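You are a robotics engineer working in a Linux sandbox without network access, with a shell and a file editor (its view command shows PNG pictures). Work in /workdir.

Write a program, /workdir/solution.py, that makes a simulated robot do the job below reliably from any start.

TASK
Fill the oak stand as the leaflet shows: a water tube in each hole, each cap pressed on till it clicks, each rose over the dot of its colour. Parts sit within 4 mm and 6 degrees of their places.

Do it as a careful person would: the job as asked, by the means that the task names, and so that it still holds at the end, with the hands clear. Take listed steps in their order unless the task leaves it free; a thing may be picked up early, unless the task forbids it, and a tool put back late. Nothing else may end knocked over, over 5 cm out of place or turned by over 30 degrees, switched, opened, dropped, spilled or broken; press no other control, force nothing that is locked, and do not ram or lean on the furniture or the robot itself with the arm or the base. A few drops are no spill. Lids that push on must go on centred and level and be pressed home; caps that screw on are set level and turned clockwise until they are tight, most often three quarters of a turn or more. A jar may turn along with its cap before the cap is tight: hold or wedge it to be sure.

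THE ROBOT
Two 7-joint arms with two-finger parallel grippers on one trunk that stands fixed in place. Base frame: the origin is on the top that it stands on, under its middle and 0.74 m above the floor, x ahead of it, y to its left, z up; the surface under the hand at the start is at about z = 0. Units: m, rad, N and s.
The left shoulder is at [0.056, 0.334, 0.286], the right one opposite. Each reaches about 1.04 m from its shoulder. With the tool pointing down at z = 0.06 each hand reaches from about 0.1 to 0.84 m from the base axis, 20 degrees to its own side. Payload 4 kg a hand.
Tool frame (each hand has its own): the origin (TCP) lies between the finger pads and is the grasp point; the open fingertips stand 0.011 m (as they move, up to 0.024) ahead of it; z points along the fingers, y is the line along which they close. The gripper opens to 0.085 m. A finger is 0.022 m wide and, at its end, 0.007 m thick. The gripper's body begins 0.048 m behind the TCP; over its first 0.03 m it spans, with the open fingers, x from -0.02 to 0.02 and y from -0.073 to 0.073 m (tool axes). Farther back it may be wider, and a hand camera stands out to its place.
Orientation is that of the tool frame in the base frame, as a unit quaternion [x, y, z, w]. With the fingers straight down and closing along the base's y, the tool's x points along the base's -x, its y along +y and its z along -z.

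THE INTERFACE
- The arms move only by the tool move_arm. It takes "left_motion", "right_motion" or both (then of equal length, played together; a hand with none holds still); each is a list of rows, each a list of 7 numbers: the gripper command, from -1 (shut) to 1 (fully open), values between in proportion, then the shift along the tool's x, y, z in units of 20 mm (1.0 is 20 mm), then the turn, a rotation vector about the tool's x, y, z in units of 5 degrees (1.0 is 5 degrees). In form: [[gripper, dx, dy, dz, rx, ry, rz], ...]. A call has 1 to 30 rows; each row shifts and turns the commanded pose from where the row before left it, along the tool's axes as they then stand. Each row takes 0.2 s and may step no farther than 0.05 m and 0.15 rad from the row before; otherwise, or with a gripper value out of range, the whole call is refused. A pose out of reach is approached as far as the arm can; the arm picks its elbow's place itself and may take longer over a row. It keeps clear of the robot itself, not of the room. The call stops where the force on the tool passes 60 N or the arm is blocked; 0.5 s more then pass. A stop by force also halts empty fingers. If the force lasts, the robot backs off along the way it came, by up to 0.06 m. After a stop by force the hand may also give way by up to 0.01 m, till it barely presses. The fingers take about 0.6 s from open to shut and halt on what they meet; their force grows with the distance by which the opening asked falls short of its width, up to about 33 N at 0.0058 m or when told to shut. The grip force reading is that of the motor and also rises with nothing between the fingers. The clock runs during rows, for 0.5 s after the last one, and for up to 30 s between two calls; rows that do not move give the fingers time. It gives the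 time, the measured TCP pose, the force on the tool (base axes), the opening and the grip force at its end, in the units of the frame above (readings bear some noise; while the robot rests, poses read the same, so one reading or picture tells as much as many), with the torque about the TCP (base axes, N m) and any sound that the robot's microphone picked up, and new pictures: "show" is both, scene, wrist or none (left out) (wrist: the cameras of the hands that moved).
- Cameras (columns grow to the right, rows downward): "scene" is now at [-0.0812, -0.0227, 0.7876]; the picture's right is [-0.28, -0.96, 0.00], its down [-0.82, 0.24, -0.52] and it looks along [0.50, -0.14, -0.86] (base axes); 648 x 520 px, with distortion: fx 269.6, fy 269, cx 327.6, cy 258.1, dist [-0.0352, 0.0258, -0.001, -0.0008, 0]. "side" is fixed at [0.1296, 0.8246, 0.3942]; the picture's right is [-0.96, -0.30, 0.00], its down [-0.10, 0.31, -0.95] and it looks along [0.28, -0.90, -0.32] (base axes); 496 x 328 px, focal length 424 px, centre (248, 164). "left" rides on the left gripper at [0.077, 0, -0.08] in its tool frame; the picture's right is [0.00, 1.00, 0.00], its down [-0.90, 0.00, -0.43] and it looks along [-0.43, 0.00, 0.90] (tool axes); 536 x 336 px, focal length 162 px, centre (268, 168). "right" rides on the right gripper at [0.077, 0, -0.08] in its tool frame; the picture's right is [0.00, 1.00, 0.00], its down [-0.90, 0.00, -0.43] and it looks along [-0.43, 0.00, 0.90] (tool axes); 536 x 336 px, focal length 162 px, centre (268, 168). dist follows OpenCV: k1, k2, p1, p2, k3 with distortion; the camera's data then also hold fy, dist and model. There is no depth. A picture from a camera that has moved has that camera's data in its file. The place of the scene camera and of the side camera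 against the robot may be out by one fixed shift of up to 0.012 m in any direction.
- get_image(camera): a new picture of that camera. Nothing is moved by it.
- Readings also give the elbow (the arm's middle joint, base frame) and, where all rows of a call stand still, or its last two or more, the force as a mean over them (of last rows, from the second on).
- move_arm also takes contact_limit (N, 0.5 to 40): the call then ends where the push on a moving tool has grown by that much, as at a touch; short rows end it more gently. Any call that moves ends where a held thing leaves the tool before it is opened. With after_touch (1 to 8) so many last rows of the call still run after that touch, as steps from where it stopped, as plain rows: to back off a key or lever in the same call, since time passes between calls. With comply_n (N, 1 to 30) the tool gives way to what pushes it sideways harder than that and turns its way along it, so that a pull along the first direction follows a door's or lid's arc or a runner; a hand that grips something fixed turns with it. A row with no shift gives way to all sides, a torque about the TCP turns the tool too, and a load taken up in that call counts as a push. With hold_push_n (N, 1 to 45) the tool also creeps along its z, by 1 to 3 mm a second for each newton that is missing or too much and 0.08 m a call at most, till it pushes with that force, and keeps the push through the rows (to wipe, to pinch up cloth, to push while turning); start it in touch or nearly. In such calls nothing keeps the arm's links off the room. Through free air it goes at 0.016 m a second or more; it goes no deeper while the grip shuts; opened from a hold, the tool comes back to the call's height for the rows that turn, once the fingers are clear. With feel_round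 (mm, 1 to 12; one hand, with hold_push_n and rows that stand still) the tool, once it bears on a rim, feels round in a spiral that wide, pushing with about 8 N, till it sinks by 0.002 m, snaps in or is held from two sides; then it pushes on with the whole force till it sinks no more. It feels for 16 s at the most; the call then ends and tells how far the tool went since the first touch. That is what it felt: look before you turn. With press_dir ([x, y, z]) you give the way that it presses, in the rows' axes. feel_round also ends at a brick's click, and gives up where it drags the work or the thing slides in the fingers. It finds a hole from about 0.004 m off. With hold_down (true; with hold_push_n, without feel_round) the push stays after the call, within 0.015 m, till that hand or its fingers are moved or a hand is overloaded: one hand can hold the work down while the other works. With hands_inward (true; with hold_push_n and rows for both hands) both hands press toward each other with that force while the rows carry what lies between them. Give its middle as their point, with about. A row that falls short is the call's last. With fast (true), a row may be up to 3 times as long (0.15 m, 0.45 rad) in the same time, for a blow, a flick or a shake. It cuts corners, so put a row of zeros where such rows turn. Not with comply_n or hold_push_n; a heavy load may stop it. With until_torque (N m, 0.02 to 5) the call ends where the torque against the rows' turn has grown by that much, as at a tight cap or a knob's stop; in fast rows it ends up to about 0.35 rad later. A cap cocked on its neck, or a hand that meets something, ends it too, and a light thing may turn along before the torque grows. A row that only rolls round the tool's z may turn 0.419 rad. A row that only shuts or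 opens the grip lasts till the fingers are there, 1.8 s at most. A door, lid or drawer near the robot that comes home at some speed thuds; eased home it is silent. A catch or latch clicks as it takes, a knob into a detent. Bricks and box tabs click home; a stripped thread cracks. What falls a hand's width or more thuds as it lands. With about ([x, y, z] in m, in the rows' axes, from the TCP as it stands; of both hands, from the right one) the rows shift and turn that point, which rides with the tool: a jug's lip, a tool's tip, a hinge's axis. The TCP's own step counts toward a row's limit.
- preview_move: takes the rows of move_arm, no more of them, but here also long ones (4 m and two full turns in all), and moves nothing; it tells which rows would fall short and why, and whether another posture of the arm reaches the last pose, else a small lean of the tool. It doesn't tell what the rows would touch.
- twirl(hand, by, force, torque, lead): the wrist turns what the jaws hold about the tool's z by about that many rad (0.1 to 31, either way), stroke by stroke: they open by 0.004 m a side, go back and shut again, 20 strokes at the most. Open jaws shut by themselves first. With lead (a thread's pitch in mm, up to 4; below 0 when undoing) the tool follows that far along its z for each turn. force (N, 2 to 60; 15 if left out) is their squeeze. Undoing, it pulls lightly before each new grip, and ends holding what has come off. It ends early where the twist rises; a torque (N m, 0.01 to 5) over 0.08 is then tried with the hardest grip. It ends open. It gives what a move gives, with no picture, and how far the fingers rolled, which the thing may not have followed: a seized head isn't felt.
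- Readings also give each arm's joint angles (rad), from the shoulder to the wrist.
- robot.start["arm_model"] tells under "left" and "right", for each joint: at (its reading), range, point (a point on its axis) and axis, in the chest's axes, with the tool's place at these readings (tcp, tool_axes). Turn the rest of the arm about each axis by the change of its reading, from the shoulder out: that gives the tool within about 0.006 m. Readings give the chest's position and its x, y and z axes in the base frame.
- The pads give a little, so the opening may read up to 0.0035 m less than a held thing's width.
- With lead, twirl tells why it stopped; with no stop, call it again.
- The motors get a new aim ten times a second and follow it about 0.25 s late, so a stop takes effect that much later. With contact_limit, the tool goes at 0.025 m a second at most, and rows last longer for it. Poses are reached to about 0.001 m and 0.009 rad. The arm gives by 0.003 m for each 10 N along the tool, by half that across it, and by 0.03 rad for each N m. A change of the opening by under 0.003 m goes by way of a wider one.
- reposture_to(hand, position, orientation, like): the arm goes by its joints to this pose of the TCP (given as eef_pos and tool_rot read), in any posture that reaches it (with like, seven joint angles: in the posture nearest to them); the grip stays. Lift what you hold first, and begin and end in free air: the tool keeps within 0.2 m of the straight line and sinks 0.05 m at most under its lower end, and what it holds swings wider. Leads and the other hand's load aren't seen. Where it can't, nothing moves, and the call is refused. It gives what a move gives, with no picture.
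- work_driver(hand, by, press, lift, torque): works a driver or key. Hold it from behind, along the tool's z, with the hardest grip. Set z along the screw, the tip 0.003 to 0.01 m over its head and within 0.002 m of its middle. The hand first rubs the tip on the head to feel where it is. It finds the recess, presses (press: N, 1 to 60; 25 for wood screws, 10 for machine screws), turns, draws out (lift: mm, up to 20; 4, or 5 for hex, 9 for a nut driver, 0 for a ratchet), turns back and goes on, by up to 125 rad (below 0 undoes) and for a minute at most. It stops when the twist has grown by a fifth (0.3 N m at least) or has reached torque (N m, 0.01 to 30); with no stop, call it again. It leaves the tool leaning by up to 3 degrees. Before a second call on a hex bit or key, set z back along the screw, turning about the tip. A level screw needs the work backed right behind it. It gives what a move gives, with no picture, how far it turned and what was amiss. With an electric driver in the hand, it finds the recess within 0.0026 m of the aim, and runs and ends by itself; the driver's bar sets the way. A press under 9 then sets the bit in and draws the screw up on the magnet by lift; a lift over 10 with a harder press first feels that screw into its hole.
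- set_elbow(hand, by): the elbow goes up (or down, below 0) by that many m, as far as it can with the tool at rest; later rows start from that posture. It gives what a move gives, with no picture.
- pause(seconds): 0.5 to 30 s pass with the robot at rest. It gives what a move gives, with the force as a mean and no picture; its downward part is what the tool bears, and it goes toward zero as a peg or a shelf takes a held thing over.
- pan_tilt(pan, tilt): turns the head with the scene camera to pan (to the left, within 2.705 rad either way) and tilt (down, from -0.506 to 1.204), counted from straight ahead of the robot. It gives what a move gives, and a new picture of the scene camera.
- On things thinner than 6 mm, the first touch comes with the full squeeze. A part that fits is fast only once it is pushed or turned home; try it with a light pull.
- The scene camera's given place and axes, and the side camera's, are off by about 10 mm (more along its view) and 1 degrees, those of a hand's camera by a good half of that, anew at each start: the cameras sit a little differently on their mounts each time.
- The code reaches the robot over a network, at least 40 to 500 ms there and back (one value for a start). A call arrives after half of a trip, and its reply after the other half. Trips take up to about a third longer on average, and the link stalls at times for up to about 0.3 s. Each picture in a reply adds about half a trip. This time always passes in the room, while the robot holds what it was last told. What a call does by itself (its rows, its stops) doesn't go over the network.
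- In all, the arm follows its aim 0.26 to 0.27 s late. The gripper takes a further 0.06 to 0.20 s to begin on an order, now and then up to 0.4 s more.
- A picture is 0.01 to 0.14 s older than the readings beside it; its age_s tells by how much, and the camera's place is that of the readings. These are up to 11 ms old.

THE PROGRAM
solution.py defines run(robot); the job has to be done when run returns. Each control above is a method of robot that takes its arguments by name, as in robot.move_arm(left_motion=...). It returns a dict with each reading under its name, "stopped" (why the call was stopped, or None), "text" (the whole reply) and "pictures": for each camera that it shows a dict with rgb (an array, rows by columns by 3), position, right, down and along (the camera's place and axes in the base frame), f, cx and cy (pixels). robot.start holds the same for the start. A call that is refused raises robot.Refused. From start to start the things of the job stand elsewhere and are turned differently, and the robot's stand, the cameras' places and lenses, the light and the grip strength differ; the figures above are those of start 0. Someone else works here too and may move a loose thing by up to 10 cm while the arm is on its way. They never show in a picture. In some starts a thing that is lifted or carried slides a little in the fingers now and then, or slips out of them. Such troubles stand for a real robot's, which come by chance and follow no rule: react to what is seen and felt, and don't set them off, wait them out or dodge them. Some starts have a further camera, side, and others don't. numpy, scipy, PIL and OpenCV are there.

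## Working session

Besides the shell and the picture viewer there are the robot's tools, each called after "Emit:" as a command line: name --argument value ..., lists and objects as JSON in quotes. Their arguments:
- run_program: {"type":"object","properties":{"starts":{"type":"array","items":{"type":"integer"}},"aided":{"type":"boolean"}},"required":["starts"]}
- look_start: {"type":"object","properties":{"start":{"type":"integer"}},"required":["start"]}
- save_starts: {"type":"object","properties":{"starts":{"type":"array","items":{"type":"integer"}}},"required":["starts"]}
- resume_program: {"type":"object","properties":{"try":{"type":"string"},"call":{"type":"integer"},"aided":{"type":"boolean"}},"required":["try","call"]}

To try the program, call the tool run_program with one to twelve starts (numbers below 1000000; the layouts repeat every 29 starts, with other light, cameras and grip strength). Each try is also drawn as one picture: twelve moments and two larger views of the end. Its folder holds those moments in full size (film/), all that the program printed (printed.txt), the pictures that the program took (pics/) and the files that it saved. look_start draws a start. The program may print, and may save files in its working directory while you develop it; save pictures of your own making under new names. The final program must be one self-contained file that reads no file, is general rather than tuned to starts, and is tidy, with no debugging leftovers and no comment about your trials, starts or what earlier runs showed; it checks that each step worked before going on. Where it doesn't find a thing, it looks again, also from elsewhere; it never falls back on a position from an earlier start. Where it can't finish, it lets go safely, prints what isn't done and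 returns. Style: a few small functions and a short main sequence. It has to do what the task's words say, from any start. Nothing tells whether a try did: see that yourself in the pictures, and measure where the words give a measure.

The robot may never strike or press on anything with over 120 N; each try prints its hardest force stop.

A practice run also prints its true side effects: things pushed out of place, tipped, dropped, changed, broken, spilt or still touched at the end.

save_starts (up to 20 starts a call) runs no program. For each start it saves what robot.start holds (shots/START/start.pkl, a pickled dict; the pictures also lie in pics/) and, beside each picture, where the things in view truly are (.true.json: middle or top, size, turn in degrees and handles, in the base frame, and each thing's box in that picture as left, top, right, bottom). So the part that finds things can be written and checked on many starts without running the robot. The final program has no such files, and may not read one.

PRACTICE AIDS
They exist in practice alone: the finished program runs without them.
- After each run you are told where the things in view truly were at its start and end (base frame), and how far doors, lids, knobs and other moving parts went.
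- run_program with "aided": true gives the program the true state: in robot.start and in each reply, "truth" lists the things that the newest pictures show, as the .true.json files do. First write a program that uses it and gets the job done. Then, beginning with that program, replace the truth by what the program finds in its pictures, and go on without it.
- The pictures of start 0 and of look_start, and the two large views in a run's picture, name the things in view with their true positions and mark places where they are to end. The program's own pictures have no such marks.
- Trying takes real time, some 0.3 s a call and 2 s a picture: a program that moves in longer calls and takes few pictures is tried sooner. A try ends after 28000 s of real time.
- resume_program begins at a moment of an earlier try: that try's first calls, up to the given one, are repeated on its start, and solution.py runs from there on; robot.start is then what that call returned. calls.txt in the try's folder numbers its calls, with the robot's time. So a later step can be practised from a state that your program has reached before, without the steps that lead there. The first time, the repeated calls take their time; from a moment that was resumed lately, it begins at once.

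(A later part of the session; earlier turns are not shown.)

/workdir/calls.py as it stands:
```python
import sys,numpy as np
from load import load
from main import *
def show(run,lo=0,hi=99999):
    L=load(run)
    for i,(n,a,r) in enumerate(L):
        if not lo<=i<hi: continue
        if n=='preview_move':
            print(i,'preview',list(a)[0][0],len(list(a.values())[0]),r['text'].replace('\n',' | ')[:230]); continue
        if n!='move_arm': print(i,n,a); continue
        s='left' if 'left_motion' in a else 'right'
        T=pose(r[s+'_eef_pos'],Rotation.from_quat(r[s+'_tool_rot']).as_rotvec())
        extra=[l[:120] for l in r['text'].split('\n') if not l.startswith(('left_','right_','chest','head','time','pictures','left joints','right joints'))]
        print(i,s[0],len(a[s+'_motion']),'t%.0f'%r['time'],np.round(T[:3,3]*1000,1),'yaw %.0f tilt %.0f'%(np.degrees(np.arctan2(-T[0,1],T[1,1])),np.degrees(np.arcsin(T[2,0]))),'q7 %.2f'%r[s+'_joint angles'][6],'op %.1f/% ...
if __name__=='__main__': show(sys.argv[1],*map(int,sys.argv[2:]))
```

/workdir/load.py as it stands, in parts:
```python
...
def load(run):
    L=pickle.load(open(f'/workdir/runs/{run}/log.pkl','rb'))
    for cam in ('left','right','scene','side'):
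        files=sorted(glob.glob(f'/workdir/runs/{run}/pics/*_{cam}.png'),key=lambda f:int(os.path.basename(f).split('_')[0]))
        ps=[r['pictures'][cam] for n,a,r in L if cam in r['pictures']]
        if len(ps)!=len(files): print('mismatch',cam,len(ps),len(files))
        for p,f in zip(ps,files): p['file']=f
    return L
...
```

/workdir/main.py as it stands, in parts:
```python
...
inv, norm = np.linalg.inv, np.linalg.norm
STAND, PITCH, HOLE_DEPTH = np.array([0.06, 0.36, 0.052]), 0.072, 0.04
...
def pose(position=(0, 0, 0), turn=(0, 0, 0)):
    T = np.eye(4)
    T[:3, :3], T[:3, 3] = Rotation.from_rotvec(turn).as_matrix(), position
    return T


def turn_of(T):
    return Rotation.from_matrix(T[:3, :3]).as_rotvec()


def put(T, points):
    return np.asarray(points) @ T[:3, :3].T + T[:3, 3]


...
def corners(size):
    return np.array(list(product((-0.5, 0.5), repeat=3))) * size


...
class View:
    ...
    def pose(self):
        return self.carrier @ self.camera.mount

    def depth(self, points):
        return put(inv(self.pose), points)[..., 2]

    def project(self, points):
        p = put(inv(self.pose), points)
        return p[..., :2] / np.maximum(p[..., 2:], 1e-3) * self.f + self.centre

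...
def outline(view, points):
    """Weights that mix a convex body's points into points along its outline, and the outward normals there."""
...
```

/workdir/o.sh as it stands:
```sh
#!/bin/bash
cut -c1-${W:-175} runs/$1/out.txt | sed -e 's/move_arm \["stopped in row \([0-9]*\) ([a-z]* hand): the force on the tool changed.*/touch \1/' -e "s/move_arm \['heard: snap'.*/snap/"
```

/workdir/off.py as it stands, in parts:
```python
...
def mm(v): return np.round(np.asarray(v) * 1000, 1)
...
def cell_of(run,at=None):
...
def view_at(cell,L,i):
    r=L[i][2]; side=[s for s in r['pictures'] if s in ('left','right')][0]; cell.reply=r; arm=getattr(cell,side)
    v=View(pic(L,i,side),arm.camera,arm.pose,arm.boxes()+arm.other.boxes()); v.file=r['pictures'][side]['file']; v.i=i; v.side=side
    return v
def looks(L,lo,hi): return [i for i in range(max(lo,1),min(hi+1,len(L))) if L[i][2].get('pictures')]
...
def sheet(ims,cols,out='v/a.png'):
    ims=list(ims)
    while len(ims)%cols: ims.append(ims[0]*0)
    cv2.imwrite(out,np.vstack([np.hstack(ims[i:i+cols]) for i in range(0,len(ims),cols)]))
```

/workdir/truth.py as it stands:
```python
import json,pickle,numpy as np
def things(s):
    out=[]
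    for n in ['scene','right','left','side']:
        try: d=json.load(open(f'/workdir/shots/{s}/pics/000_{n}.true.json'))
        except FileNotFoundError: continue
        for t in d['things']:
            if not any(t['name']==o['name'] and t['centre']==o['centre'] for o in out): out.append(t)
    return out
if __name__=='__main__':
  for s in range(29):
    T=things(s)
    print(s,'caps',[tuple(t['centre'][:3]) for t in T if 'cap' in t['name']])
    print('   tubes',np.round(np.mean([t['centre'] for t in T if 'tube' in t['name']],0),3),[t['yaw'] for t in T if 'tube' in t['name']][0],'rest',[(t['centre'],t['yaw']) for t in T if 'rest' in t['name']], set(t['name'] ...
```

```bash
cd /workdir; ./o.sh 022_start8 | head -120; ls runs/022_start8 runs/022_start8/film; cat load.py
```

```text
41 STOCK 6 [(array([198., 272.]), 0), (array([ 354., -312.]), -6), (array([468.8, 116. ]), 0)] 
    tube [160.  217.5   5. ] lean 0.0@0  
    tube [165.  272.5   5. ] lean 0.0@0  
    tube [172.5 327.5   5. ] lean 0.0@0  
    tube [227.5 302.5   5. ] lean 0.0@0  
    tube [222.5 237.5   5. ] lean 0.0@0  
    rose [ 263.1 -225.6   32.1] lean 93.5@-8 [1.01 0.98 0.57 0.04 1.43] 
    rose [ 252.7 -376.5   32.1] lean 93.5@-4 [0.25 0.73 0.77 0.9  1.24] 
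    rose [ 270.1 -155.    32.1] lean 93.5@0 [0.99 0.11 0.33 0.92 1.9 ] 
    rose [ 242.7 -449.    32.1] lean 93.5@-4 [1.   0.56 0.13 0.49 1.7 ] 
    rose [ 262.7 -301.5   32.1] lean 93.5@-4 [1.03 1.92 1.74 1.36 0.05] 
    cap [282.5 187.5   1.5] lean 0.0@0  
    cap [312.5 300.    1.5] lean 0.0@0  
    cap [320.  247.5   1.5] lean 0.0@0  
    cap [ 10.  140.    1.5] lean 0.0@0  
    cap [ 55.  407.5   1.5] lean 0.0@0 
41 STAND [115.2 -79.6  52. ] lean 0.0@0 [[-0.01, 0.03, -0.02], [0.48, 0.33, -0.81], [0.72, -0.02, -0.7], [0.81, -0.49, -0.32], [-0.08, -0.66, 0.74]]
41 STATE [0, 0, 0, 0, 0] t=82 cpu 16
45 PICK tube 0 right (30, 0) [160.  217.5   5. ] lean 0.0@0 t=110
46   measure tube [164.  217.9   5. ] lean 0.0@0 moved [4.  0.4 0. ] turned 0.0 [1.] err [-0.  -0.1  0. ] true tilt 0
48   measure tube [163.6 217.2   6. ] lean 0.0@0 moved [-0.4 -0.7  1. ] turned 0.0 [1.   0.96] err [-0.4 -0.8  1. ] true tilt 0
52   picked 16.4 23.0
54   carried [114.9  64.1 177.9] cam 165 16.4 22.3 [ 0.9  0.5 -0.8  1.8  0.4  1.   1. ]
56   watch True left 45 wanted [ 65. 265.] dist 159.8 tilt 30 [ 0.1  0.6 -0.4  2.2 -0.5  0.6 -2.4]
58   measure tube [111.6  64.9  99.8] lean 0.6@139 moved [-4.3 -0.2  3.5] turned 0.7 [0.76 0.74] err [-4.7  1.2  3.8] true tilt 0
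63     . touch 10
64     . touch 2
64   push False foot [ -1.9   0.5 -35.5] F [0.5, -0.8, 1.3]
67   measure tube [111.7  66.6  98.7] lean 2.5@-44 moved [-0.1 -1.1  1.2] turned 2.6 [0.76 0.85] err [-4.   0.4  5.7] true tilt 4
70     . touch 9
71     . touch 3
71   push False foot [ -2.   -0.1 -34.5] F [-3.1, 1.0, -0.5]
74   measure tube [112.1  65.8  95.6] lean 4.3@-23 moved [ 0.3 -0.2 -0.7] turned 4.3 [0.78 0.87] err [-4.2  0.6  4.5] true tilt 6
79     . touch 9
80     . touch 3
80   push False foot [ -2.5   0.1 -31.6] F [-2.6, 1.1, -0.2]
83   measure tube [110.9  65.2  97.4] lean 3.6@-16 moved [0.7 0.1 0.2] turned 3.4 [0.82 0.79] err [-3.7  0.6  4.3] true tilt 6
86     . touch 10
87   push False foot [ -2.1   0.3 -35.8] F [-4.9, -1.9, 9.0]
88 SETBACK the tube did not go in
91   set_down [116.   65.4 110.2]
115 STOCK 6 [(array([202., 276.]), 0), (array([ 354., -312.]), -6), (array([468.8, 116. ]), 0)] 
    tube [165. 275.   5.] lean 0.0@0  
    tube [222.5 240.    5. ] lean 0.0@0  
    tube [170. 330.   5.] lean 0.0@0  
    tube [225.  292.5   5. ] lean 0.0@0  
    tube [115.   67.5   5. ] lean 0.0@0  
    rose [ 267.6 -155.    32.1] lean 93.5@0 [0.99 0.12 0.32 0.91 1.9 ] 
    rose [ 262.7 -229.    32.1] lean 93.5@-4 [1.01 1.   0.59 0.02 1.41] 
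    rose [ 257.7 -301.5   32.1] lean 93.5@-4 [1.03 1.91 1.73 1.34 0.08] 
    rose [ 250.2 -376.5   32.1] lean 93.5@-4 [0.25 0.73 0.77 0.91 1.24] 
    rose [ 242.7 -449.    32.1] lean 93.5@-4 [1.   0.58 0.14 0.47 1.7 ] 
    cap [280.  187.5   1.5] lean 0.0@0  
    cap [322.5 247.5   1.5] lean 0.0@0  
    cap [317.5 297.5   1.5] lean 0.0@0  
    cap [  7.5 140.    1.5] lean 0.0@0  
    cap [ 60.  402.5   1.5] lean 0.0@0 
129 PICK tube 0 right (300, 15) [165. 275.   5.] lean 0.0@0 t=243
130   measure tube [169.6 273.2   5. ] lean 0.0@0 moved [ 4.6 -1.8  0. ] turned 0.0 [1.] err [ 0.6 -0.8  0. ] true tilt 0
132   measure tube [169.5 272.7   4. ] lean 0.0@0 moved [-0.1 -0.4 -1. ] turned 0.0 [1. 1.] err [ 0.5 -1.3 -1. ] true tilt 0
136   picked 16.9 23.1
140   carried [119.1  63.3 177.6] cam -180 16.9 22.7 [ 0.8  0.5 -0.6  1.8 -0.   1.   1.8]
142   watch True left 46 wanted [-279.  -79.] dist 159.5 tilt 30 [ 0.1  0.6 -0.4  2.2 -0.5  0.6 -2.4]
144   measure tube [110.6  64.   95.5] lean 0.2@5 moved [-6.1  0.4 -0.8] turned 0.5 [0.65 0.9 ] err [-5.3  0.  -1.5] true tilt 1
149     . touch 3
149   push False foot [-0.1 -3.6  2.5] F [-0.1, -0.5, 1.1]
152   measure tube [105.1  63.2  91.9] lean 10.1@-20 moved [ 2.8 -1.  -6.2] turned 10.2 [0.64 0.03] err [ -7.3   0.9 -43.7] true tilt 6
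155   measure tube [106.1  64.8  93.2] lean 11.1@-9 moved [ 3.8 -1.4 -4.7] turned 11.1 [0.53 0.08] err [ -2.2  -1.4 -48.5] true tilt 5
158   measure tube [140.8  59.1 116.8] lean 23.2@170 moved [-0.2 -0.6 14.4] turned 23.0 [0.81 0.  ] err [ 19.3  -6.2 -30.5] true tilt 15
161   measure tube [104.6  64.3  92.6] lean 17.1@1 moved [10.   0.  -7.6] turned 17.0 [0.88 0.03] err [  6.4  -3.6 -42.1] true tilt 8
164   measure tube [107.6  63.9  65.8] lean 5.2@-4 moved [ -0.7  -0.5 -31.8] turned 5.1 [0.76 0.23] err [-2.8 -0.4 53.6] true tilt 0
164 SETBACK the tube could not be lined up
165     . touch 12
167   set_down [ 99.9  67.8 136.1]
191 STOCK 6 [(array([198., 272.]), 0), (array([ 354., -308.]), -6), (array([468.8, 116. ]), 0)] 
    tube [172.5 330.    5. ] lean 0.0@0  
    tube [227.5 300.    5. ] lean 0.0@0  
    tube [222.5 237.5   5. ] lean 0.0@0  
    tube [112.5  67.5   5. ] lean 0.0@0  
    tube [277.5 182.5   5. ] lean 0.0@0  
    rose [ 272.6 -155.    32.1] lean 93.5@0 [0.99 0.11 0.33 0.91 1.9 ] 
    rose [ 245.2 -449.    32.1] lean 93.5@-4 [1.   0.61 0.17 0.44 1.68] 
    rose [ 263.1 -225.6   32.1] lean 93.5@-8 [1.01 0.96 0.55 0.06 1.44] 
    rose [ 247.7 -376.5   32.1] lean 93.5@-4 [0.23 0.76 0.77 0.87 1.2 ] 
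    rose [ 260.2 -301.5   32.1] lean 93.5@-4 [1.03 1.92 1.74 1.36 0.06] 
    cap [312.5 305.    1.5] lean 0.0@0  
    cap [325.  245.    1.5] lean 0.0@0  
    cap [  7.5 140.    1.5] lean 0.0@0  
    cap [ 62.5 405.    1.5] lean 0.0@0  
    cap [-37.5 157.5   1.5] lean 0.0@0 
193 PICK tube 0 right (315, 15) [172.5 330.    5. ] lean 0.0@0 t=353
194   measure tube [174.5 329.2   5. ] lean 0.0@0 moved [ 2.  -0.8  0. ] turned 0.0 [1.] err [-0.5  0.2  0. ] true tilt 0
196   measure tube [174.6 329.1   5.8] lean 0.0@0 moved [ 0.  -0.   0.8] turned 0.0 [1. 1.] err [-0.4  0.1  0.8] true tilt 0
200   picked 16.7 22.8
202   carried [117.9  61.2 175.9] cam 180 16.7 22.6 [ 0.8  0.5 -0.7  1.8  0.1  1.   1.7]
204   watch True left 46 wanted [ 80. 280.] dist 160.5 tilt 30 [ 0.1  0.6 -0.4  2.2 -0.5  0.6 -2.4]
206   measure tube [111.1  61.2  95. ] lean 2.5@-161 moved [-6.8 -0.8 -1. ] turned 2.7 [0.45 0.95] err [-5.5 -0.3  0. ] true tilt 1
211     . touch 3
211   push False foot [ 1.  -0.6  3.2] F [0.5, -0.2, -0.1]
214   measure tube [108.8  63.7  94.1] lean 6.5@-42 moved [ 0.1 -3.3 -3.6] turned 6.0 [0.7  0.16] err [ -3.9  -1.3 -44.2] true tilt 10
217   measure tube [145.2  71.7  98.9] lean 22.0@-176 moved [ 3.7  4.5 -3.9] turned 21.7 [0.67 0.03] err [ 14.3   0.7 -45.1] true tilt 16
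220   measure tube [127.5  74.1  99.7] lean 11.3@-141 moved [1.5 1.4 2. ] turned 11.4 [0.76 0.12] err [  2.5   4.2 -45.1] true tilt 9
221     . move_arm ['right hand out of reach, approached as far as the arm can: row 2 (row 2: the arm would meet the other arm; short by 0.001 m and 0.07 rad)']
221 SETBACK the tube could not be lined up
222     . move_arm ['right hand out of reach, approached as far as the arm can: row 1 (row 1: the arm would meet the other arm; short by 0.005 m and 0.0 rad)']
224   set_down [127.6  65.6 179.5]
248 STOCK 6 [(array([202., 280.]), 0), (array([ 354., -312.]), -6), (array([468.8, 116. ]), 0)] 
    tube [222.5 240.    5. ] lean 0.0@0  
    tube [225. 295.   5.] lean 0.0@0  
    tube [287.4  81.2   8.5] lean 90.0@176  
    tube [115.   67.5   5. ] lean 0.0@0  
    tube [280. 195.   5.] lean 0.0@0  
    rose [ 262.7 -229.    32.1] lean 93.5@-4 [1.01 0.99 0.59 0.02 1.42] 
    rose [ 270.1 -155.    32.1] lean 93.5@0 [0.99 0.12 0.33 0.91 1.9 ] 
    rose [ 257.7 -301.5   32.1] lean 93.5@-4 [1.03 1.91 1.73 1.35 0.07] 
    rose [ 250.2 -376.5   32.1] lean 93.5@-4 [0.24 0.74 0.77 0.88 1.22] 
    rose [ 245.2 -449.    32.1] lean 93.5@-4 [1.   0.55 0.12 0.5  1.71] 
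    cap [325.  245.    1.5] lean 0.0@0  
    cap [312.5 300.    1.5] lean 0.0@0  
    cap [  7.5 140.    1.5] lean 0.0@0  
runs/022_start8:
calls.txt
film
film.png
log.pkl
out.txt
pics
printed.txt
solution.py
states.pkl

runs/022_start8/film:
00_0s.png
01_23s.png
02_46s.png
03_75s.png
04_110s.png
05_143s.png
06_194s.png
07_251s.png
08_314s.png
09_391s.png
10_487s.png
11_578s.png
import pickle,cv2,numpy as np,os,glob
def load(run):
    L=pickle.load(open(f'/workdir/runs/{run}/log.pkl','rb'))
    for cam in ('left','right','scene','side'):
        files=sorted(glob.glob(f'/workdir/runs/{run}/pics/*_{cam}.png'),key=lambda f:int(os.path.basename(f).split('_')[0]))
        ps=[r['pictures'][cam] for n,a,r in L if cam in r['pictures']]
        if len(ps)!=len(files): print('mismatch',cam,len(ps),len(files))
        for p,f in zip(ps,files): p['file']=f
    return L
def pic(L,i,cam):
    p=dict(L[i][2]['pictures'][cam]); p['rgb']=cv2.imread(p['file'])[...,::-1].copy(); return p
```

```bash
cd /workdir; ./o.sh 022_start14 | tail -90
```

```text
302   carried [ 266.3 -202.9  162.4] cam 180 23.5 39.2 [ 0.7  1.  -1.2  1.2  0.9  1.4  1.4]
304   watch True right -16 wanted [-332.  -22.] dist 191.6 tilt 30 [ 0.2  0.7 -0.   1.5 -0.2  1.4 -2. ]
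306   measure cap [ 265.  -203.3  137.4] lean 1.3@155 moved [-1.3 -0.1  2.2] turned 1.3 [0.8  0.87] err [-0.1 -0.2  0.9] true tilt 0
306   measure tube [ 265.3 -202.5   11.7] lean 0.5@116 moved [ 0.2 -0.6 -0.3] turned 0.5 [1. 1.] err [ 0.1 -1.1 -0.3] true tilt 0
306   seated tube [-0.1 -0.1 -0.3] [1. 1.] err [ 0.1 -1.1 -0.3] true tilt 0
311     . snap
311   push True foot [ 0.1  0.4 -7.4] F [0.8, -0.4, 0.5]
316   seated cap [-1.8  0.  -0.3] [1.] err [-0.8 -0.6 -0.8] true tilt 0
316   is_seated True err [ 1.  -0.6 -0.5] true tilt 0
316 STATE [2, 2, 2, 2, 1] t=527 cpu 35
322 PICK cap 4 right (300, 15) [ 645.  -240.     1.5] lean 0.0@0 t=544
323   measure cap [ 648.2 -240.6    1.5] lean 0.0@0 moved [ 3.2 -0.6  0. ] turned 0.0 [1.] err [0.2 0.4 1. ] true tilt 0
325   measure cap [ 647.8 -240.9    2.2] lean 0.0@0 moved [-0.4 -0.3  0.7] turned 0.0 [0.95 1.  ] err [-0.2  0.1  1.7] true tilt 0
325   hollow 1.07
329   picked 22.6 38.8
331   carried [ 271.2 -275.6  162.6] cam -180 22.6 38.7 [-0.8  0.8 -1.5  2.2  0.6  1.2  2.1]
333   watch True left 30 wanted [ 23. 333.] dist 193.1 tilt 30 [ 0.4  0.9 -0.7  1.3  0.1  1.1  0.1]
335   measure cap [ 266.3 -275.6  133. ] lean 1.9@105 moved [-0.7 -0.  -0.7] turned 2.1 [0.58 0.6 ] err [ 0.2 -0.3  0.5] true tilt 0
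335   measure tube [ 264.7 -274.6   11.9] lean 1.1@35 moved [-0.  -0.7 -0.1] turned 1.1 [0.63 0.94] err [-0.7 -0.1 -0.1] true tilt 0
335   seated tube [ 0.9 -0.1 -0.1] [0.63 0.94] err [-0.7 -0.1 -0.1] true tilt 0
338     . snap
338   push True foot [-0.4 -0.4 -8.1] F [-0.3, -0.2, 2.0]
342   seated cap [-1.9  0.1  0.5] [0.94] err [-1.9 -0.6 -0. ] true tilt 0
342   is_seated True err [-0.  -0.6 -0.5] true tilt 0
342 STATE [2, 2, 2, 2, 2] t=572 cpu 36
346 PICK rose 0 right (0, -90) [ 266.2 -467.1   32.1] lean 93.5@-12 t=579
347   measure rose [ 265.8 -469.9   32. ] lean 93.5@-10 moved [-0.  -1.4  0.2] turned 1.5 [0.93] err [-0.9 -0.1 -0.8] true tilt 93
349   measure rose [ 266.6 -469.5   35. ] lean 94.8@-11 moved [-1.9  0.4  0.5] turned 1.3 [0.88 0.98] err [-0.3 -0.1  0. ] true tilt 93
357     . move_arm ['stopped in row 2 (right hand): the held thing left the tool; the commanded pose is now the measured one']
359     . move_arm ['stopped in row 2 (right hand): the held thing left the tool; the commanded pose is now the measured one']
362   picked 40.9 6.0
365   carried [275.2   5.9 308.4] cam -166 40.9 6.1 [-0.1  0.9 -0.6  1.8 -0.9  1.5 -0.7]
367   watch True left 45 wanted [-137.   43.] dist 158.7 tilt 30 [-0.2  0.5 -0.6  2.1 -0.3  0.8  0.6]
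369   measure rose [265.4  16.4 141.4] lean 4.8@139 moved [15.6  0.4  0.6] turned 4.8 [0.97 0.31] err [-7.6  6.6  1. ] true tilt 2
369   seated cap [-0.8 -1.5  0.7] [0. 1.] err [-0.7 -0.1  0.2] true tilt 0
371     . touch 18
372     . move_arm ['stopped in row 2 (right hand): the held thing left the tool; the commanded pose is now the measured one']
372   push True foot [ -0.6   3.9 -79.9] F [-0.3, 0.0, 0.4]
377   is_seated True err [ 0.1  2.4 -2. ] true tilt 2
377 STATE [3, 2, 2, 2, 2] t=626 cpu 37
381 PICK rose 1 right (0, -90) [ 310.2 -256.5   32.1] lean 93.5@-4 t=635
382   measure rose [ 306.5 -252.3   32.3] lean 93.5@-7 moved [ 0.   1.4 -4.1] turned 2.9 [0.97] err [-0.4  0.3  0.5] true tilt 94
384   measure rose [ 306.2 -252.7   30.5] lean 90.8@-6 moved [-0.5  0.1 -0.2] turned 2.8 [0.98 1.  ] err [-0.4  0.9  3.2] true tilt 94
399   picked 39.4 12.1
401   carried [272.7 -65.  309.2] cam -37 39.4 11.2 [ 0.   0.8 -0.1  1.9 -0.9  1.8 -0.4]
403   watch True left 45 wanted [-137.   43.] dist 190.3 tilt 30 [-0.1  0.5 -0.6  2.  -0.3  0.8  0.5]
405   measure rose [265.7 -59.6 141. ] lean 3.4@132 moved [7.3 0.8 0.5] turned 3.2 [0.72 1.  ] err [-1.2 -0.4 -0.2] true tilt 3
405   seated cap [-0.4 -0.6 -0. ] [0. 1.] err [-1.3 -1.2 -0.5] true tilt 0
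408   push True foot [  0.6   1.1 -80.9] F [0.2, -0.1, 4.2]
413   is_seated True err [-1.9 -1.6 -1. ] true tilt 1
413 STATE [3, 3, 2, 2, 2] t=681 cpu 38
417 PICK rose 2 right (0, -90) [ 255.6 -545.6   32.1] lean 93.5@-8 t=690
418   measure rose [ 252.5 -543.1   32.3] lean 93.5@-9 moved [ 0.   1.1 -3.4] turned 1.0 [1.] err [ 0.1  2.  -0.5] true tilt 94
420   measure rose [ 253.5 -542.4   37.2] lean 97.5@-10 moved [-1.5  0.2  0.4] turned 4.1 [0.98 0.96] err [ 0.3  1.6 -2.2] true tilt 94
422     . touch 7
434   picked 40.9 6.0
436   carried [ 278.7 -142.2  310.1] cam 141 40.9 6.0 [-0.2  0.8 -0.2  1.9 -0.8  1.9 -0.4]
438   watch True left 45 wanted [-137.   43.] dist 188.3 tilt 30 [ 0.6  0.8  0.1  1.4 -0.6  1.2 -2.6]
440   measure rose [ 260.8 -128.1  142.5] lean 4.1@-32 moved [-6.9  0.  -0.4] turned 3.9 [0.5 1. ] err [-1.4 -0.7  0.2] true tilt 4
440   seated cap [-1.4 -0.9  0.2] [0. 1.] err [-1.3 -1.6 -0.3] true tilt 0
444     . touch 18
444   push True foot [ -0.4   1.2 -80.7] F [-0.1, 0.3, 1.0]
449   is_seated True err [-0.9 -0.6 -1. ] true tilt 2
449 STATE [3, 3, 3, 2, 2] t=737 cpu 39
453 PICK rose 3 right (0, -90) [ 298.7 -327.1   32.1] lean 93.5@-12 t=748
454   measure rose [ 292.9 -323.4   32.4] lean 93.5@-11 moved [ 0.   3.3 -6.4] turned 1.0 [1.] err [-1.  -0.5 -0.4] true tilt 94
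456   measure rose [ 293.4 -323.    35.1] lean 94.6@-11 moved [-1.8  0.3  0.2] turned 1.1 [1. 1.] err [-0.7 -0.4  0.6] true tilt 94
458     . touch 7
470   picked 40.2 7.3
472   carried [ 276.9 -213.9  307.6] cam -139 39.7 6.5 [-0.3  0.8 -0.1  1.9 -0.6  1.9 -0.4]
474   watch True left 45 wanted [-136.   44.] dist 190.3 tilt 30 [ 0.8  0.9  0.2  1.2 -0.7  1.3 -2.7]
476   measure rose [ 268.8 -193.7  139.2] lean 2.9@-120 moved [ 1.  -0.6 -0.9] turned 3.2 [0.71 1.  ] err [-0.6  0.2  0.1] true tilt 4
476   seated cap [-2.1 -0.3  0.2] [0. 1.] err [-1.1 -0.9 -0.3] true tilt 0
479   measure rose [ 262.5 -201.7  141.4] lean 1.9@-176 moved [0.3 0.2 0.3] turned 0.3 [0.97 1.  ] err [-0.6  1.1  0.3] true tilt 2
479   seated cap [-2.2 -0.2  0. ] [0. 1.] err [-1.2 -0.8 -0.5] true tilt 0
484   push True foot [  2.5   0.3 -80.5] F [-1.0, 0.0, 4.0]
488   is_seated True err [ 3.   3.4 -2. ] true tilt 3
488 STATE [3, 3, 3, 3, 2] t=797 cpu 40
493 PICK rose 4 right (0, -90) [ 280.6 -398.1   32.1] lean 93.5@-8 t=810
494   measure rose [ 279.8 -396.    32.1] lean 93.5@-8 moved [ 0.   2.1 -1. ] turned 0.1 [0.91] err [-0.2  3.  -2.7] true tilt 93
496   measure rose [ 280.1 -395.7   33.4] lean 93.3@-8 moved [-1.5  0.3  0.2] turned 0.2 [0.89 1.  ] err [ 0.1  3.3 -1.1] true tilt 93
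498     . touch 6
516   picked 35.3 10.4
518   carried [ 274.6 -284.2  309. ] cam 75 35.3 9.9 [-0.4  0.8 -0.1  1.8 -0.5  2.1 -0.3]
520   watch True left 45 wanted [-137.   43.] dist 188.8 tilt 30 [ 0.9  1.   0.2  0.9 -0.7  1.3 -2.9]
522   measure rose [ 262.4 -272.7  141. ] lean 1.3@-17 moved [-1.  -1.   0.6] turned 1.2 [0.78 1.  ] err [-4.6 -2.3 -0. ] true tilt 1
522   seated cap [-2.1 -0.8  0.2] [0. 1.] err [-2.1 -1.4 -0.3] true tilt 0
527     . touch 18
527   push True foot [  1.8   1.2 -80.9] F [0.4, -0.2, 1.0]
531   is_seated True err [-3.   0.4 -2. ] true tilt 2
```

```bash
cd /workdir; cat > t1.py <<'E'
from off import *
run='022_start8'; L=load(run); cell=cell_of(run)
ims=[]
for i in looks(L,1,41):
    v=view_at(cell,L,i)
    im=cv2.imread(v.file)
    pts=put(cell.stand,corners(STAND)-Z*STAND[2]/2)
    if v.depth(pts).min()>0.01:
        mix,_=outline(v,pts)
        for p in v.project(mix@pts): cv2.circle(im,tuple(np.rint(p).astype(int)),0,(0,0,255),-1)
    cv2.putText(im,f'{i} {v.side}',(3,14),0,0.5,(0,0,255),1); ims.append(im)
    print(i,v.side,mm(v.pose[:3,3]),mm(v.carrier[:3,3]))
sheet(ims,3)
for a in cell.arms:
    d=inv(a.camera.given)@a.camera.mount; print(a.side,mm(d[:3,3]),np.degrees(turn_of(d)))
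print([t for t in L[0][2]['truth'] if 'stand' in t['name']])
E
python3 t1.py
```

```text
7 left [235.4 377.2 349.9] [256.8 420.3 250. ]
10 left [282.3 191.1 376.1] [356.7 219.7 299. ]
13 left [104.  106.4 345.3] [143.4 100.7 241.8]
19 right [ 239.4 -375.5  357.9] [ 255.3 -418.7  250.5]
22 right [ 284.9 -185.3  384.5] [ 357.2 -219.2  299.2]
25 right [ 108.2 -102.3  349.2] [ 145.5 -102.1  238.4]
28 right [   6.4 -129.8  212.3] [  85.9 -129.6  126.6]
32 right [ 236.3 -113.2  187.3] [ 137.3 -112.5  125.2]
35 right [ 113.5 -196.4  214.7] [ 113.3 -116.1  129.8]
41 left [  2.8 136.7 204.8] [ 81.6 130.7 127.1]
left [ 5.2 -4.   1.3] [-0.94 -0.51  0.23]
right [ 1.1 -0.7 -6.2] [ 0.2  -0.57 -0.21]
[]
```

View /workdir/v/a.png

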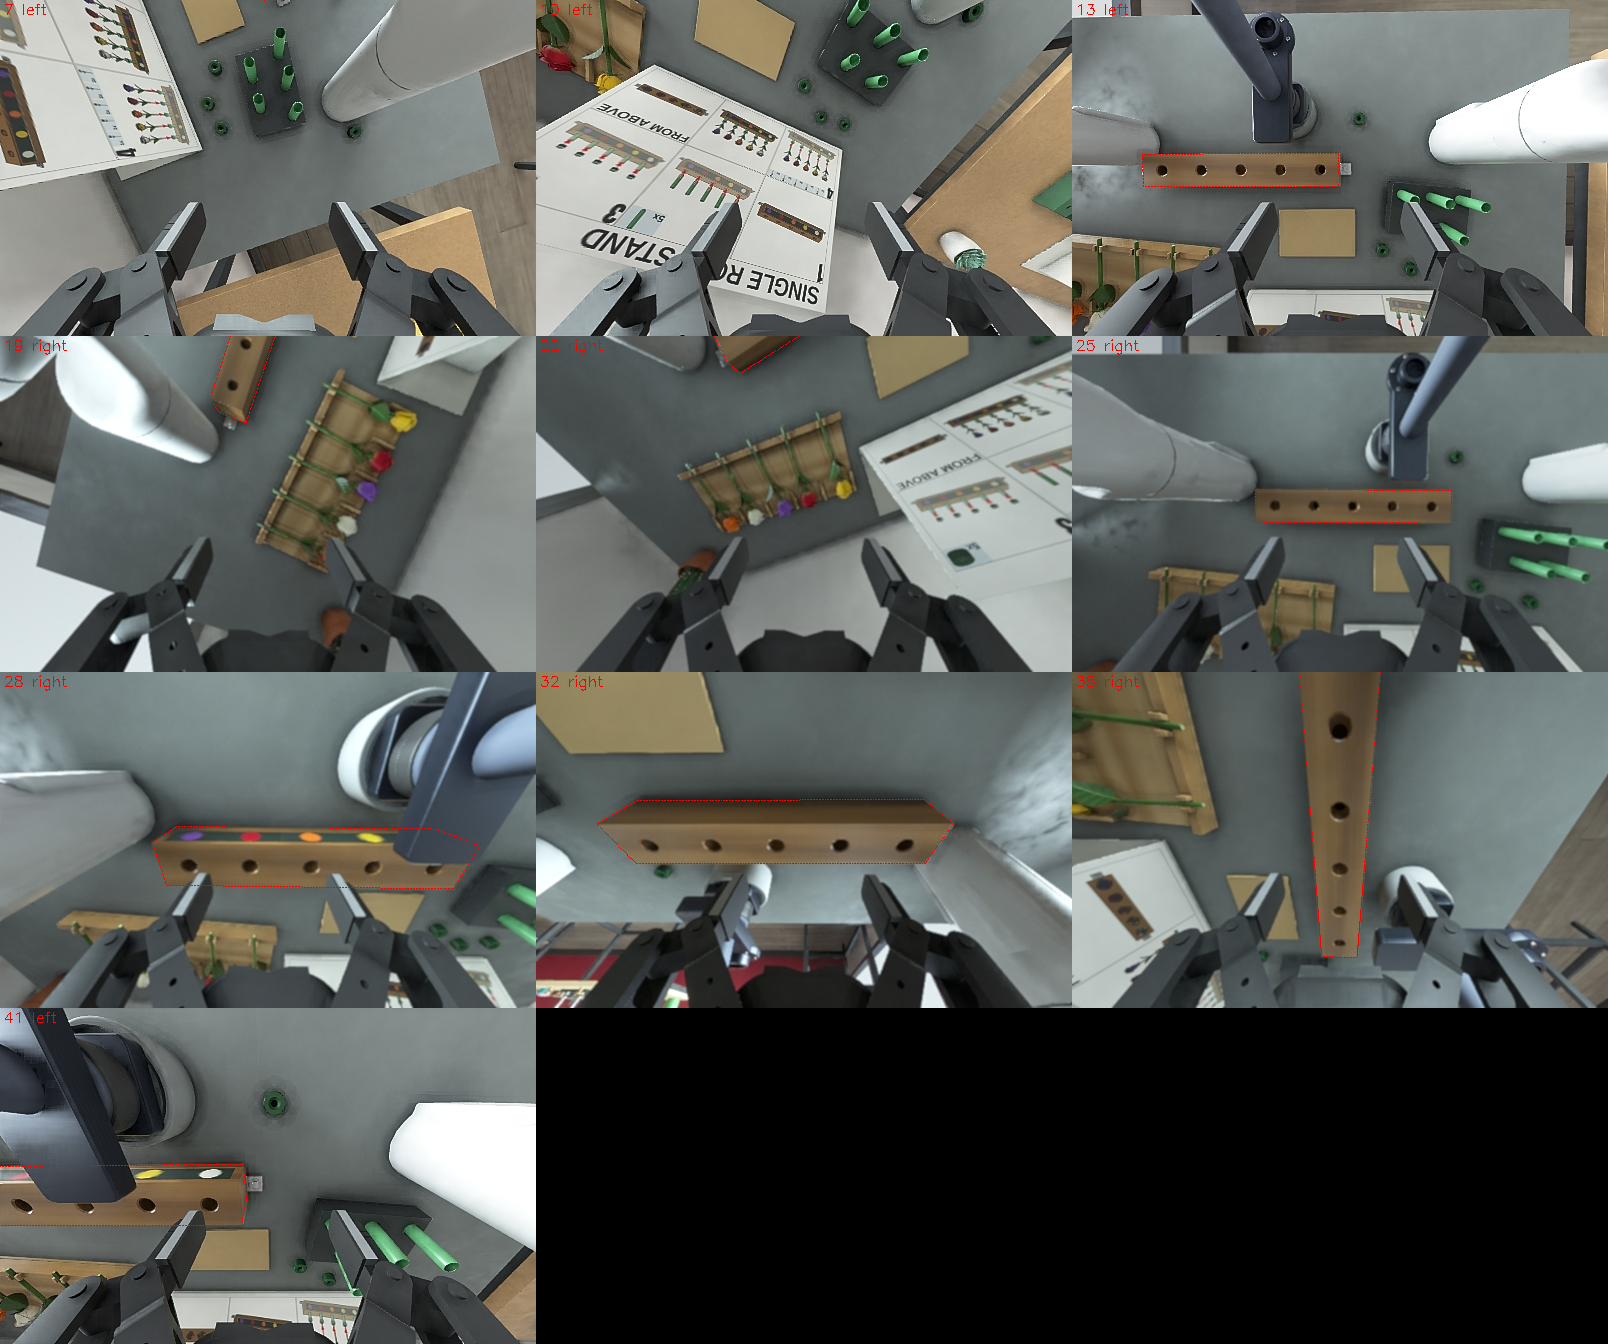

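```bash
cd /workdir; python3 calls.py 022_start8 0 66 | cut -c1-260
```

```text
0 start {}
1 preview l 25 every row is in reach
2 l 25 t6 [349.9 469.7 349.9] yaw 180 tilt 0 q7 0.41 op 84.9/0.0 F [1.1, 0.2, -0.2]  
3 preview r 25 every row is in reach
4 r 25 t12 [ 349.7 -470.9  350.8] yaw 180 tilt 0 q7 0.46 op 85.6/0.0 F [-0.5, 0.4, 0.6]  
5 preview l 16 every row is in reach
6 l 16 t16 [256.7 420.4 250. ] yaw 70 tilt 20 q7 2.50 op 84.9/0.0 F [0.1, 0.0, 0.8]  
7 l 1 t17 [256.8 420.3 250. ] yaw 70 tilt 20 q7 2.50 op 84.9/0.1 F [0.1, 0.0, -0.1] ['/009_left'] 
8 preview l 9 every row is in reach
9 l 9 t20 [356.9 219.4 299. ] yaw 25 tilt -0 q7 2.69 op 84.9/0.0 F [-0.1, -0.6, -0.2]  
10 l 1 t21 [356.7 219.7 299. ] yaw 25 tilt -0 q7 2.69 op 84.9/0.0 F [0.7, 0.5, 0.3] ['/013_left'] 
11 preview l 8 every row is in reach
12 l 8 t23 [143.4 100.7 241.8] yaw -0 tilt 25 q7 2.81 op 84.9/0.1 F [0.2, -0.1, 0.1]  
13 l 1 t24 [143.4 100.7 241.8] yaw 0 tilt 25 q7 2.81 op 84.9/0.0 F [0.4, -0.4, 0.4] ['/017_left'] 
14 preview l 25 every row is in reach
15 l 25 t30 [352.3 468.8 348. ] yaw 180 tilt -0 q7 0.96 op 84.9/0.0 F [0.2, 0.3, 0.5]  
16 reposture_to {'hand': 'left', 'position': [0.35, 0.47, 0.35], 'like': [-0.65, 0.2, -0.3, 1.65, 0.05, 1.3, 0.3], 'orientation': [1.0, -6.123233995736766e-17, -6.123233995736766e-17, -3.749399456654644e-33]}
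17 preview r 16 every row is in reach
18 r 16 t39 [ 255.2 -418.6  250.5] yaw -70 tilt 20 q7 2.70 op 85.6/0.1 F [-0.1, 0.8, 0.7]  
19 r 1 t40 [ 255.3 -418.7  250.5] yaw -70 tilt 20 q7 2.69 op 85.6/0.1 F [-0.6, 0.3, 0.4] ['025_right'] 
20 preview r 9 every row is in reach
21 r 9 t43 [ 357.3 -219.   299. ] yaw -25 tilt 0 q7 2.33 op 85.6/0.0 F [0.0, 0.5, -0.5]  
22 r 1 t44 [ 357.2 -219.2  299.2] yaw -25 tilt 0 q7 2.33 op 85.6/0.0 F [0.3, -0.5, 0.3] ['029_right'] 
23 preview r 8 every row is in reach
24 r 8 t46 [ 144.6 -102.1  238.4] yaw 0 tilt 25 q7 2.36 op 85.6/0.0 F [0.3, 0.0, -0.1]  
25 r 1 t47 [ 145.5 -102.1  238.4] yaw 0 tilt 25 q7 2.36 op 85.6/0.0 F [-0.3, 0.2, -0.9] ['033_right'] 
26 preview r 6 every row is in reach
27 r 6 t50 [  85.9 -129.7  126.7] yaw 0 tilt 0 q7 1.56 op 85.6/0.0 F [0.0, 0.5, 0.0]  
28 r 1 t50 [  85.9 -129.6  126.6] yaw 0 tilt 0 q7 1.56 op 85.6/0.3 F [-0.9, 0.7, -0.9] ['036_right'] 
29 preview r 16 every row is in reach
30 r 30 t58 [ 153.5 -115.6  196.2] yaw 180 tilt -15 q7 -0.87 op 85.6/0.2 F [0.2, 0.0, 0.2]  
31 r 2 t59 [ 137.2 -112.3  124.9] yaw 180 tilt -15 q7 -1.04 op 85.6/0.0 F [-1.0, 0.1, 0.5]  
32 r 1 t60 [ 137.3 -112.5  125.2] yaw 180 tilt -15 q7 -1.04 op 85.6/0.2 F [0.4, -0.2, 0.0] ['041_right'] 
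33 preview r 14 every row is in reach
34 r 14 t63 [ 113.2 -116.1  129.8] yaw 90 tilt -0 q7 -2.97 op 85.6/0.0 F [-0.3, -1.2, 0.4]  
35 r 1 t64 [ 113.3 -116.1  129.8] yaw 90 tilt -0 q7 -2.97 op 85.6/0.1 F [-0.5, -0.3, 0.1] ['045_right'] 
36 preview r 14 every row is in reach
37 r 14 t68 [ 350.  -469.3  352.6] yaw 180 tilt -0 q7 -0.30 op 85.6/0.0 F [1.1, 0.1, 0.2]  
38 reposture_to {'hand': 'right', 'position': [0.35, -0.47, 0.35], 'like': [-0.65, 0.2, -0.3, 1.65, 0.05, 1.3, 0.3], 'orientation': [1.0, -6.123233995736766e-17, -6.123233995736766e-17, -3.749399456654644e-33]}
39 preview l 25 every row is in reach
40 l 25 t81 [ 81.4 130.3 127. ] yaw -0 tilt 0 q7 1.22 op 84.9/0.1 F [0.6, 1.5, 0.1]  
41 l 1 t82 [ 81.6 130.7 127.1] yaw -0 tilt 0 q7 1.23 op 84.9/0.1 F [0.5, -0.3, 0.0] ['/054_left'] 
42 preview l 25 every row is in reach
43 l 25 t103 [352.8 469.7 350.6] yaw 180 tilt -0 q7 0.44 op 84.9/0.1 F [-1.0, 0.1, -0.3]  
44 preview r 16 every row is in reach
45 r 29 t110 [180.7 186.  189.6] yaw 30 tilt 0 q7 1.84 op 85.6/0.1 F [0.0, 0.6, 0.4]  
46 r 1 t110 [181.  185.8 189.8] yaw 30 tilt 0 q7 1.84 op 85.6/0.0 F [0.4, -0.2, 0.0] ['062_right'] 
47 r 4 t112 [162.4 219.6 120.2] yaw 30 tilt -0 q7 1.78 op 40.4/0.0 F [0.3, 0.9, 0.4]  
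48 r 1 t113 [162.5 219.5 120.7] yaw 30 tilt -0 q7 1.78 op 40.4/0.1 F [-0.3, -0.1, 0.0] ['064_right'] 
49 r 1 t114 [162.9 217.2 118.1] yaw 30 tilt 0 q7 1.78 op 40.4/0.1 F [0.1, -0.3, -0.3]  
50 r 7 t116 [162.5 218.2  87.3] yaw 30 tilt 0 q7 1.76 op 40.4/0.0 F [-0.5, 0.2, 0.1]  
51 r 2 t118 [162.6 218.2  87.5] yaw 30 tilt 0 q7 1.76 op 16.4/23.0 F [0.1, 0.0, 0.5]  
52 r 6 t119 [163.7 218.7 148.2] yaw 30 tilt 0 q7 1.81 op 16.4/23.0 F [-0.2, -0.3, -0.1]  
53 preview r 10 every row is in reach
54 r 8 t122 [114.9  64.1 177.9] yaw -15 tilt 0 q7 1.02 op 16.4/22.3 F [0.4, 1.0, -0.4]  
55 preview l 21 every row is in reach
56 l 21 t127 [244.2  80.3  88. ] yaw -44 tilt 0 q7 -2.43 op 84.9/0.0 F [-0.3, 0.1, 0.4]  
57 r 1 t128 [114.8  64.5 177.8] yaw -15 tilt 0 q7 1.02 op 16.4/22.7 F [-0.2, -0.5, -0.2] ['075_right'] 
58 l 1 t129 [245.3  80.4  88.3] yaw -45 tilt -0 q7 -2.43 op 84.9/0.1 F [-0.1, 0.0, -0.1] ['/076_left'] 
59 r 4 t130 [118.3  60.9 135.6] yaw -15 tilt 1 q7 0.98 op 16.4/22.2 F [-0.4, -0.1, 0.6]  
60 r 1 t131 [119.6  64.1 135.8] yaw -15 tilt 1 q7 0.98 op 16.4/22.2 F [-0.4, 0.0, 0.3]  
61 r 1 t132 [119.8  63.9 136.9] yaw -15 tilt 1 q7 0.98 op 16.4/22.5 F [0.2, -0.3, -0.2]  
62 r 1 t133 [118.4  63.7 135.4] yaw -15 tilt 1 q7 0.98 op 16.4/23.0 F [-0.4, 0.4, 0.2]  
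63 r 10 t136 [117.1  63.9  94.6] yaw -15 tilt 1 q7 0.91 op 16.5/22.6 F [-0.2, 0.1, 1.3]  ['stopped in row 10 (right hand): the force on the tool changed by as much as was asked; the commanded pose now lies on th']
64 r 2 t137 [117.   64.1  94.5] yaw -15 tilt 1 q7 0.91 op 16.5/23.4 F [0.5, -0.8, 1.3]  ['stopped in row 2 (right hand): the force on the tool changed by as much as was asked; the commanded pose now lies on the']
65 r 9 t140 [118.3  64.7 175.8] yaw -15 tilt 1 q7 1.04 op 16.5/22.5 F [0.5, -0.2, -0.4]  
```

```bash
cd /workdir; python3 calls.py 022_start14 349 400 | cut -c1-200; cat runs/022_start14/printed.txt | tail; grep -n -i "broke" -r runs/022_start14/*.txt | head
```

```text
349 r 1 t583 [ 431.9 -501.4   67.9] yaw -10 tilt 4 q7 2.42 op 52.4/0.0 F [-0.4, -0.7, 0.7] ['392_right'] 
350 r 1 t584 [ 432.5 -501.    61. ] yaw -11 tilt 5 q7 2.42 op 52.4/0.0 F [-0.4, 0.2, -0.6]  
351 r 6 t585 [ 432.3 -500.5   32.9] yaw -11 tilt 5 q7 2.39 op 52.4/0.2 F [-0.3, -0.3, -0.3]  
352 r 2 t586 [ 432.3 -500.6   33.9] yaw -11 tilt 5 q7 2.38 op 56.4/0.2 F [-0.4, 0.4, 2.0]  
353 r 2 t588 [ 432.4 -500.6   33.1] yaw -11 tilt 5 q7 2.38 op 49.3/0.1 F [-0.4, -0.8, -0.7]  
354 r 2 t589 [ 432.4 -500.6   33. ] yaw -11 tilt 5 q7 2.38 op 53.5/0.0 F [-1.7, -0.6, -0.9]  
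355 r 2 t591 [ 432.4 -500.6   33. ] yaw -11 tilt 5 q7 2.38 op 46.1/0.1 F [-0.2, 0.7, 0.4]  
356 r 2 t592 [ 432.4 -500.6   33. ] yaw -11 tilt 5 q7 2.38 op 50.5/0.0 F [0.0, -0.6, -0.6]  
357 r 2 t594 [ 432.4 -500.6   33.3] yaw -11 tilt 5 q7 2.38 op 43.9/0.9 F [-0.2, -0.5, 1.1]  ['stopped in row 2 (right hand): the held thing left the tool; the commanded pose is now the measured one']
358 r 2 t595 [ 432.4 -500.6   33.3] yaw -11 tilt 5 q7 2.38 op 48.0/0.0 F [-0.1, 0.5, 0.4]  
359 r 2 t597 [ 432.5 -500.6   33.6] yaw -11 tilt 5 q7 2.38 op 41.3/2.3 F [0.7, 0.1, -0.2]  ['stopped in row 2 (right hand): the held thing left the tool; the commanded pose is now the measured one']
360 r 2 t598 [ 432.5 -500.5   33.5] yaw -11 tilt 5 q7 2.38 op 45.3/0.1 F [-0.4, 0.6, 0.5]  
361 r 2 t600 [ 432.4 -500.5   33.7] yaw -11 tilt 5 q7 2.38 op 40.9/6.2 F [0.8, 0.4, 0.4]  
362 r 6 t602 [ 432.1 -500.4   94.3] yaw -11 tilt 4 q7 2.45 op 40.9/6.0 F [-0.7, -0.3, -0.4]  
363 preview r 17 every row is in reach
364 r 30 t608 [275.2   5.9 308.5] yaw 135 tilt -89 q7 -0.68 op 40.9/5.9 F [0.0, -0.3, -0.4]  
365 r 1 t609 [275.2   5.9 308.4] yaw 135 tilt -90 q7 -0.68 op 40.9/6.1 F [-0.6, 0.9, -0.3]  
366 preview l 11 every row is in reach
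367 l 11 t612 [281.8 140.9 129.7] yaw 135 tilt -0 q7 0.65 op 84.7/0.1 F [0.2, -0.2, 0.1]  
368 r 1 t613 [275.2   5.8 308.4] yaw 135 tilt -90 q7 -0.68 op 40.9/6.0 F [-0.3, -0.9, -0.7] ['412_right'] 
369 l 1 t614 [282.2 141.2 129.7] yaw 135 tilt -0 q7 0.65 op 84.7/0.0 F [-0.4, -1.3, 0.9] ['/413_left'] 
370 r 4 t616 [283.   -9.7 267.7] yaw 135 tilt -85 q7 -0.57 op 40.9/5.4 F [-0.2, 0.4, -0.7]  
371 r 18 t620 [283.9  -7.8 188.2] yaw 135 tilt -84 q7 -0.47 op 40.0/6.1 F [0.3, -0.5, 0.2]  ['stopped in row 18 (right hand): the force on the tool changed by as much as was asked; the commanded pose 
372 r 2 t621 [283.4  -6.8 181.6] yaw 135 tilt -84 q7 -0.46 op 39.2/3.9 F [-0.3, 0.0, 0.4]  ['stopped in row 2 (right hand): the held thing left the tool; the commanded pose is now the measured one']
373 r 1 t622 [285.5  -5.4 182.8] yaw 135 tilt -85 q7 -0.48 op 39.2/4.0 F [-0.1, 0.0, -0.5]  
374 r 1 t623 [285.3  -5.5 181.3] yaw 135 tilt -85 q7 -0.48 op 39.2/4.2 F [-0.9, 0.4, 0.2]  
375 r 2 t624 [285.3  -5.5 181.3] yaw 135 tilt -85 q7 -0.48 op 52.7/0.1 F [0.1, -0.1, 0.0]  
376 r 3 t625 [321.2 -40.9 176.5] yaw 135 tilt -85 q7 -0.53 op 52.7/0.1 F [-0.4, -0.3, -0.9]  
377 l 1 t626 [282.1 141.2 129.7] yaw 135 tilt -0 q7 0.65 op 84.7/0.1 F [0.1, 0.0, -0.4] ['/422_left'] 
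378 preview l 11 every row is in reach
379 l 11 t629 [349.2 470.2 350.9] yaw -180 tilt -0 q7 0.45 op 84.7/0.0 F [0.0, 0.4, -1.0]  
380 preview r 28 every row is in reach
381 r 24 t635 [ 408.7 -228.2  133.6] yaw -4 tilt 3 q7 -3.05 op 85.1/0.0 F [0.1, 0.7, 0.2]  
382 r 1 t636 [ 408.7 -228.2  133.6] yaw -4 tilt 3 q7 -3.05 op 85.1/0.1 F [-0.8, -0.3, 0.0] ['427_right'] 
383 r 6 t638 [ 473.6 -273.5   69.3] yaw -7 tilt 3 q7 -2.76 op 52.7/0.0 F [0.5, 0.4, -0.7]  
384 r 1 t639 [ 473.1 -273.2   69.3] yaw -7 tilt 3 q7 -2.75 op 52.7/0.0 F [-0.3, 0.5, 0.6] ['429_right'] 
385 r 1 t640 [ 473.  -271.    68.4] yaw -6 tilt 1 q7 -2.73 op 52.7/0.1 F [-0.3, -0.5, -0.4]  
386 r 6 t642 [ 474.1 -271.1   39.6] yaw -6 tilt 1 q7 -2.68 op 52.7/0.1 F [0.4, -0.2, 0.6]  
387 r 2 t643 [ 474.1 -271.1   39.6] yaw -6 tilt 1 q7 -2.68 op 56.3/0.1 F [1.0, 0.2, -0.5]  
388 r 2 t644 [ 474.1 -271.1   39.6] yaw -6 tilt 1 q7 -2.68 op 49.1/0.0 F [0.5, 1.0, 0.5]  
389 r 2 t645 [ 474.1 -271.1   39.6] yaw -6 tilt 1 q7 -2.68 op 53.3/0.1 F [-0.3, -0.5, -0.2]  
390 r 2 t646 [ 474.1 -271.1   39.6] yaw -6 tilt 1 q7 -2.68 op 46.2/0.1 F [-0.5, -0.6, 0.1]  
391 r 2 t647 [ 474.1 -271.1   39.6] yaw -6 tilt 1 q7 -2.68 op 50.5/0.1 F [0.0, 0.0, 0.6]  
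392 r 2 t649 [ 474.1 -271.1   39.6] yaw -6 tilt 1 q7 -2.68 op 43.0/0.1 F [0.5, 0.8, -0.6]  
393 r 2 t650 [ 474.1 -271.1   39.6] yaw -6 tilt 1 q7 -2.68 op 47.2/0.1 F [0.2, -0.6, 0.3]  
394 r 2 t651 [ 474.1 -271.2   39.7] yaw -6 tilt 1 q7 -2.68 op 40.2/4.5 F [-0.7, 0.6, 0.7]  
395 r 2 t652 [ 474.1 -271.2   39.7] yaw -6 tilt 1 q7 -2.68 op 44.1/0.1 F [0.2, 0.8, 0.3]  
396 r 2 t654 [ 474.1 -271.3   39.7] yaw -6 tilt 1 q7 -2.68 op 39.5/9.8 F [-1.0, -0.5, -0.3]  
397 r 2 t655 [ 474.1 -271.3   39.7] yaw -6 tilt 1 q7 -2.68 op 43.4/0.0 F [0.7, 0.2, -0.3]  
398 r 2 t657 [ 474.2 -271.2   39.8] yaw -6 tilt 1 q7 -2.68 op 39.4/11.0 F [0.5, -0.8, 0.0]  
399 r 6 t659 [ 473.7 -270.3   99.6] yaw -6 tilt 1 q7 -2.78 op 39.4/12.1 F [0.3, 0.0, 1.1]  
```

```bash
cd /workdir; cat > t1.py <<'E'
from off import *
run='022_start14'; L=load(run); cell=cell_of(run,360)
ims=[]
for i in (368,369,404,405,439,440):
    v=view_at(cell,L,i)
    im=cv2.imread(v.file); ims.append(cv2.resize(im,None,fx=1.5,fy=1.5,interpolation=cv2.INTER_CUBIC))
sheet(ims,2)
E
python3 t1.py
```

```text
(no output)
```

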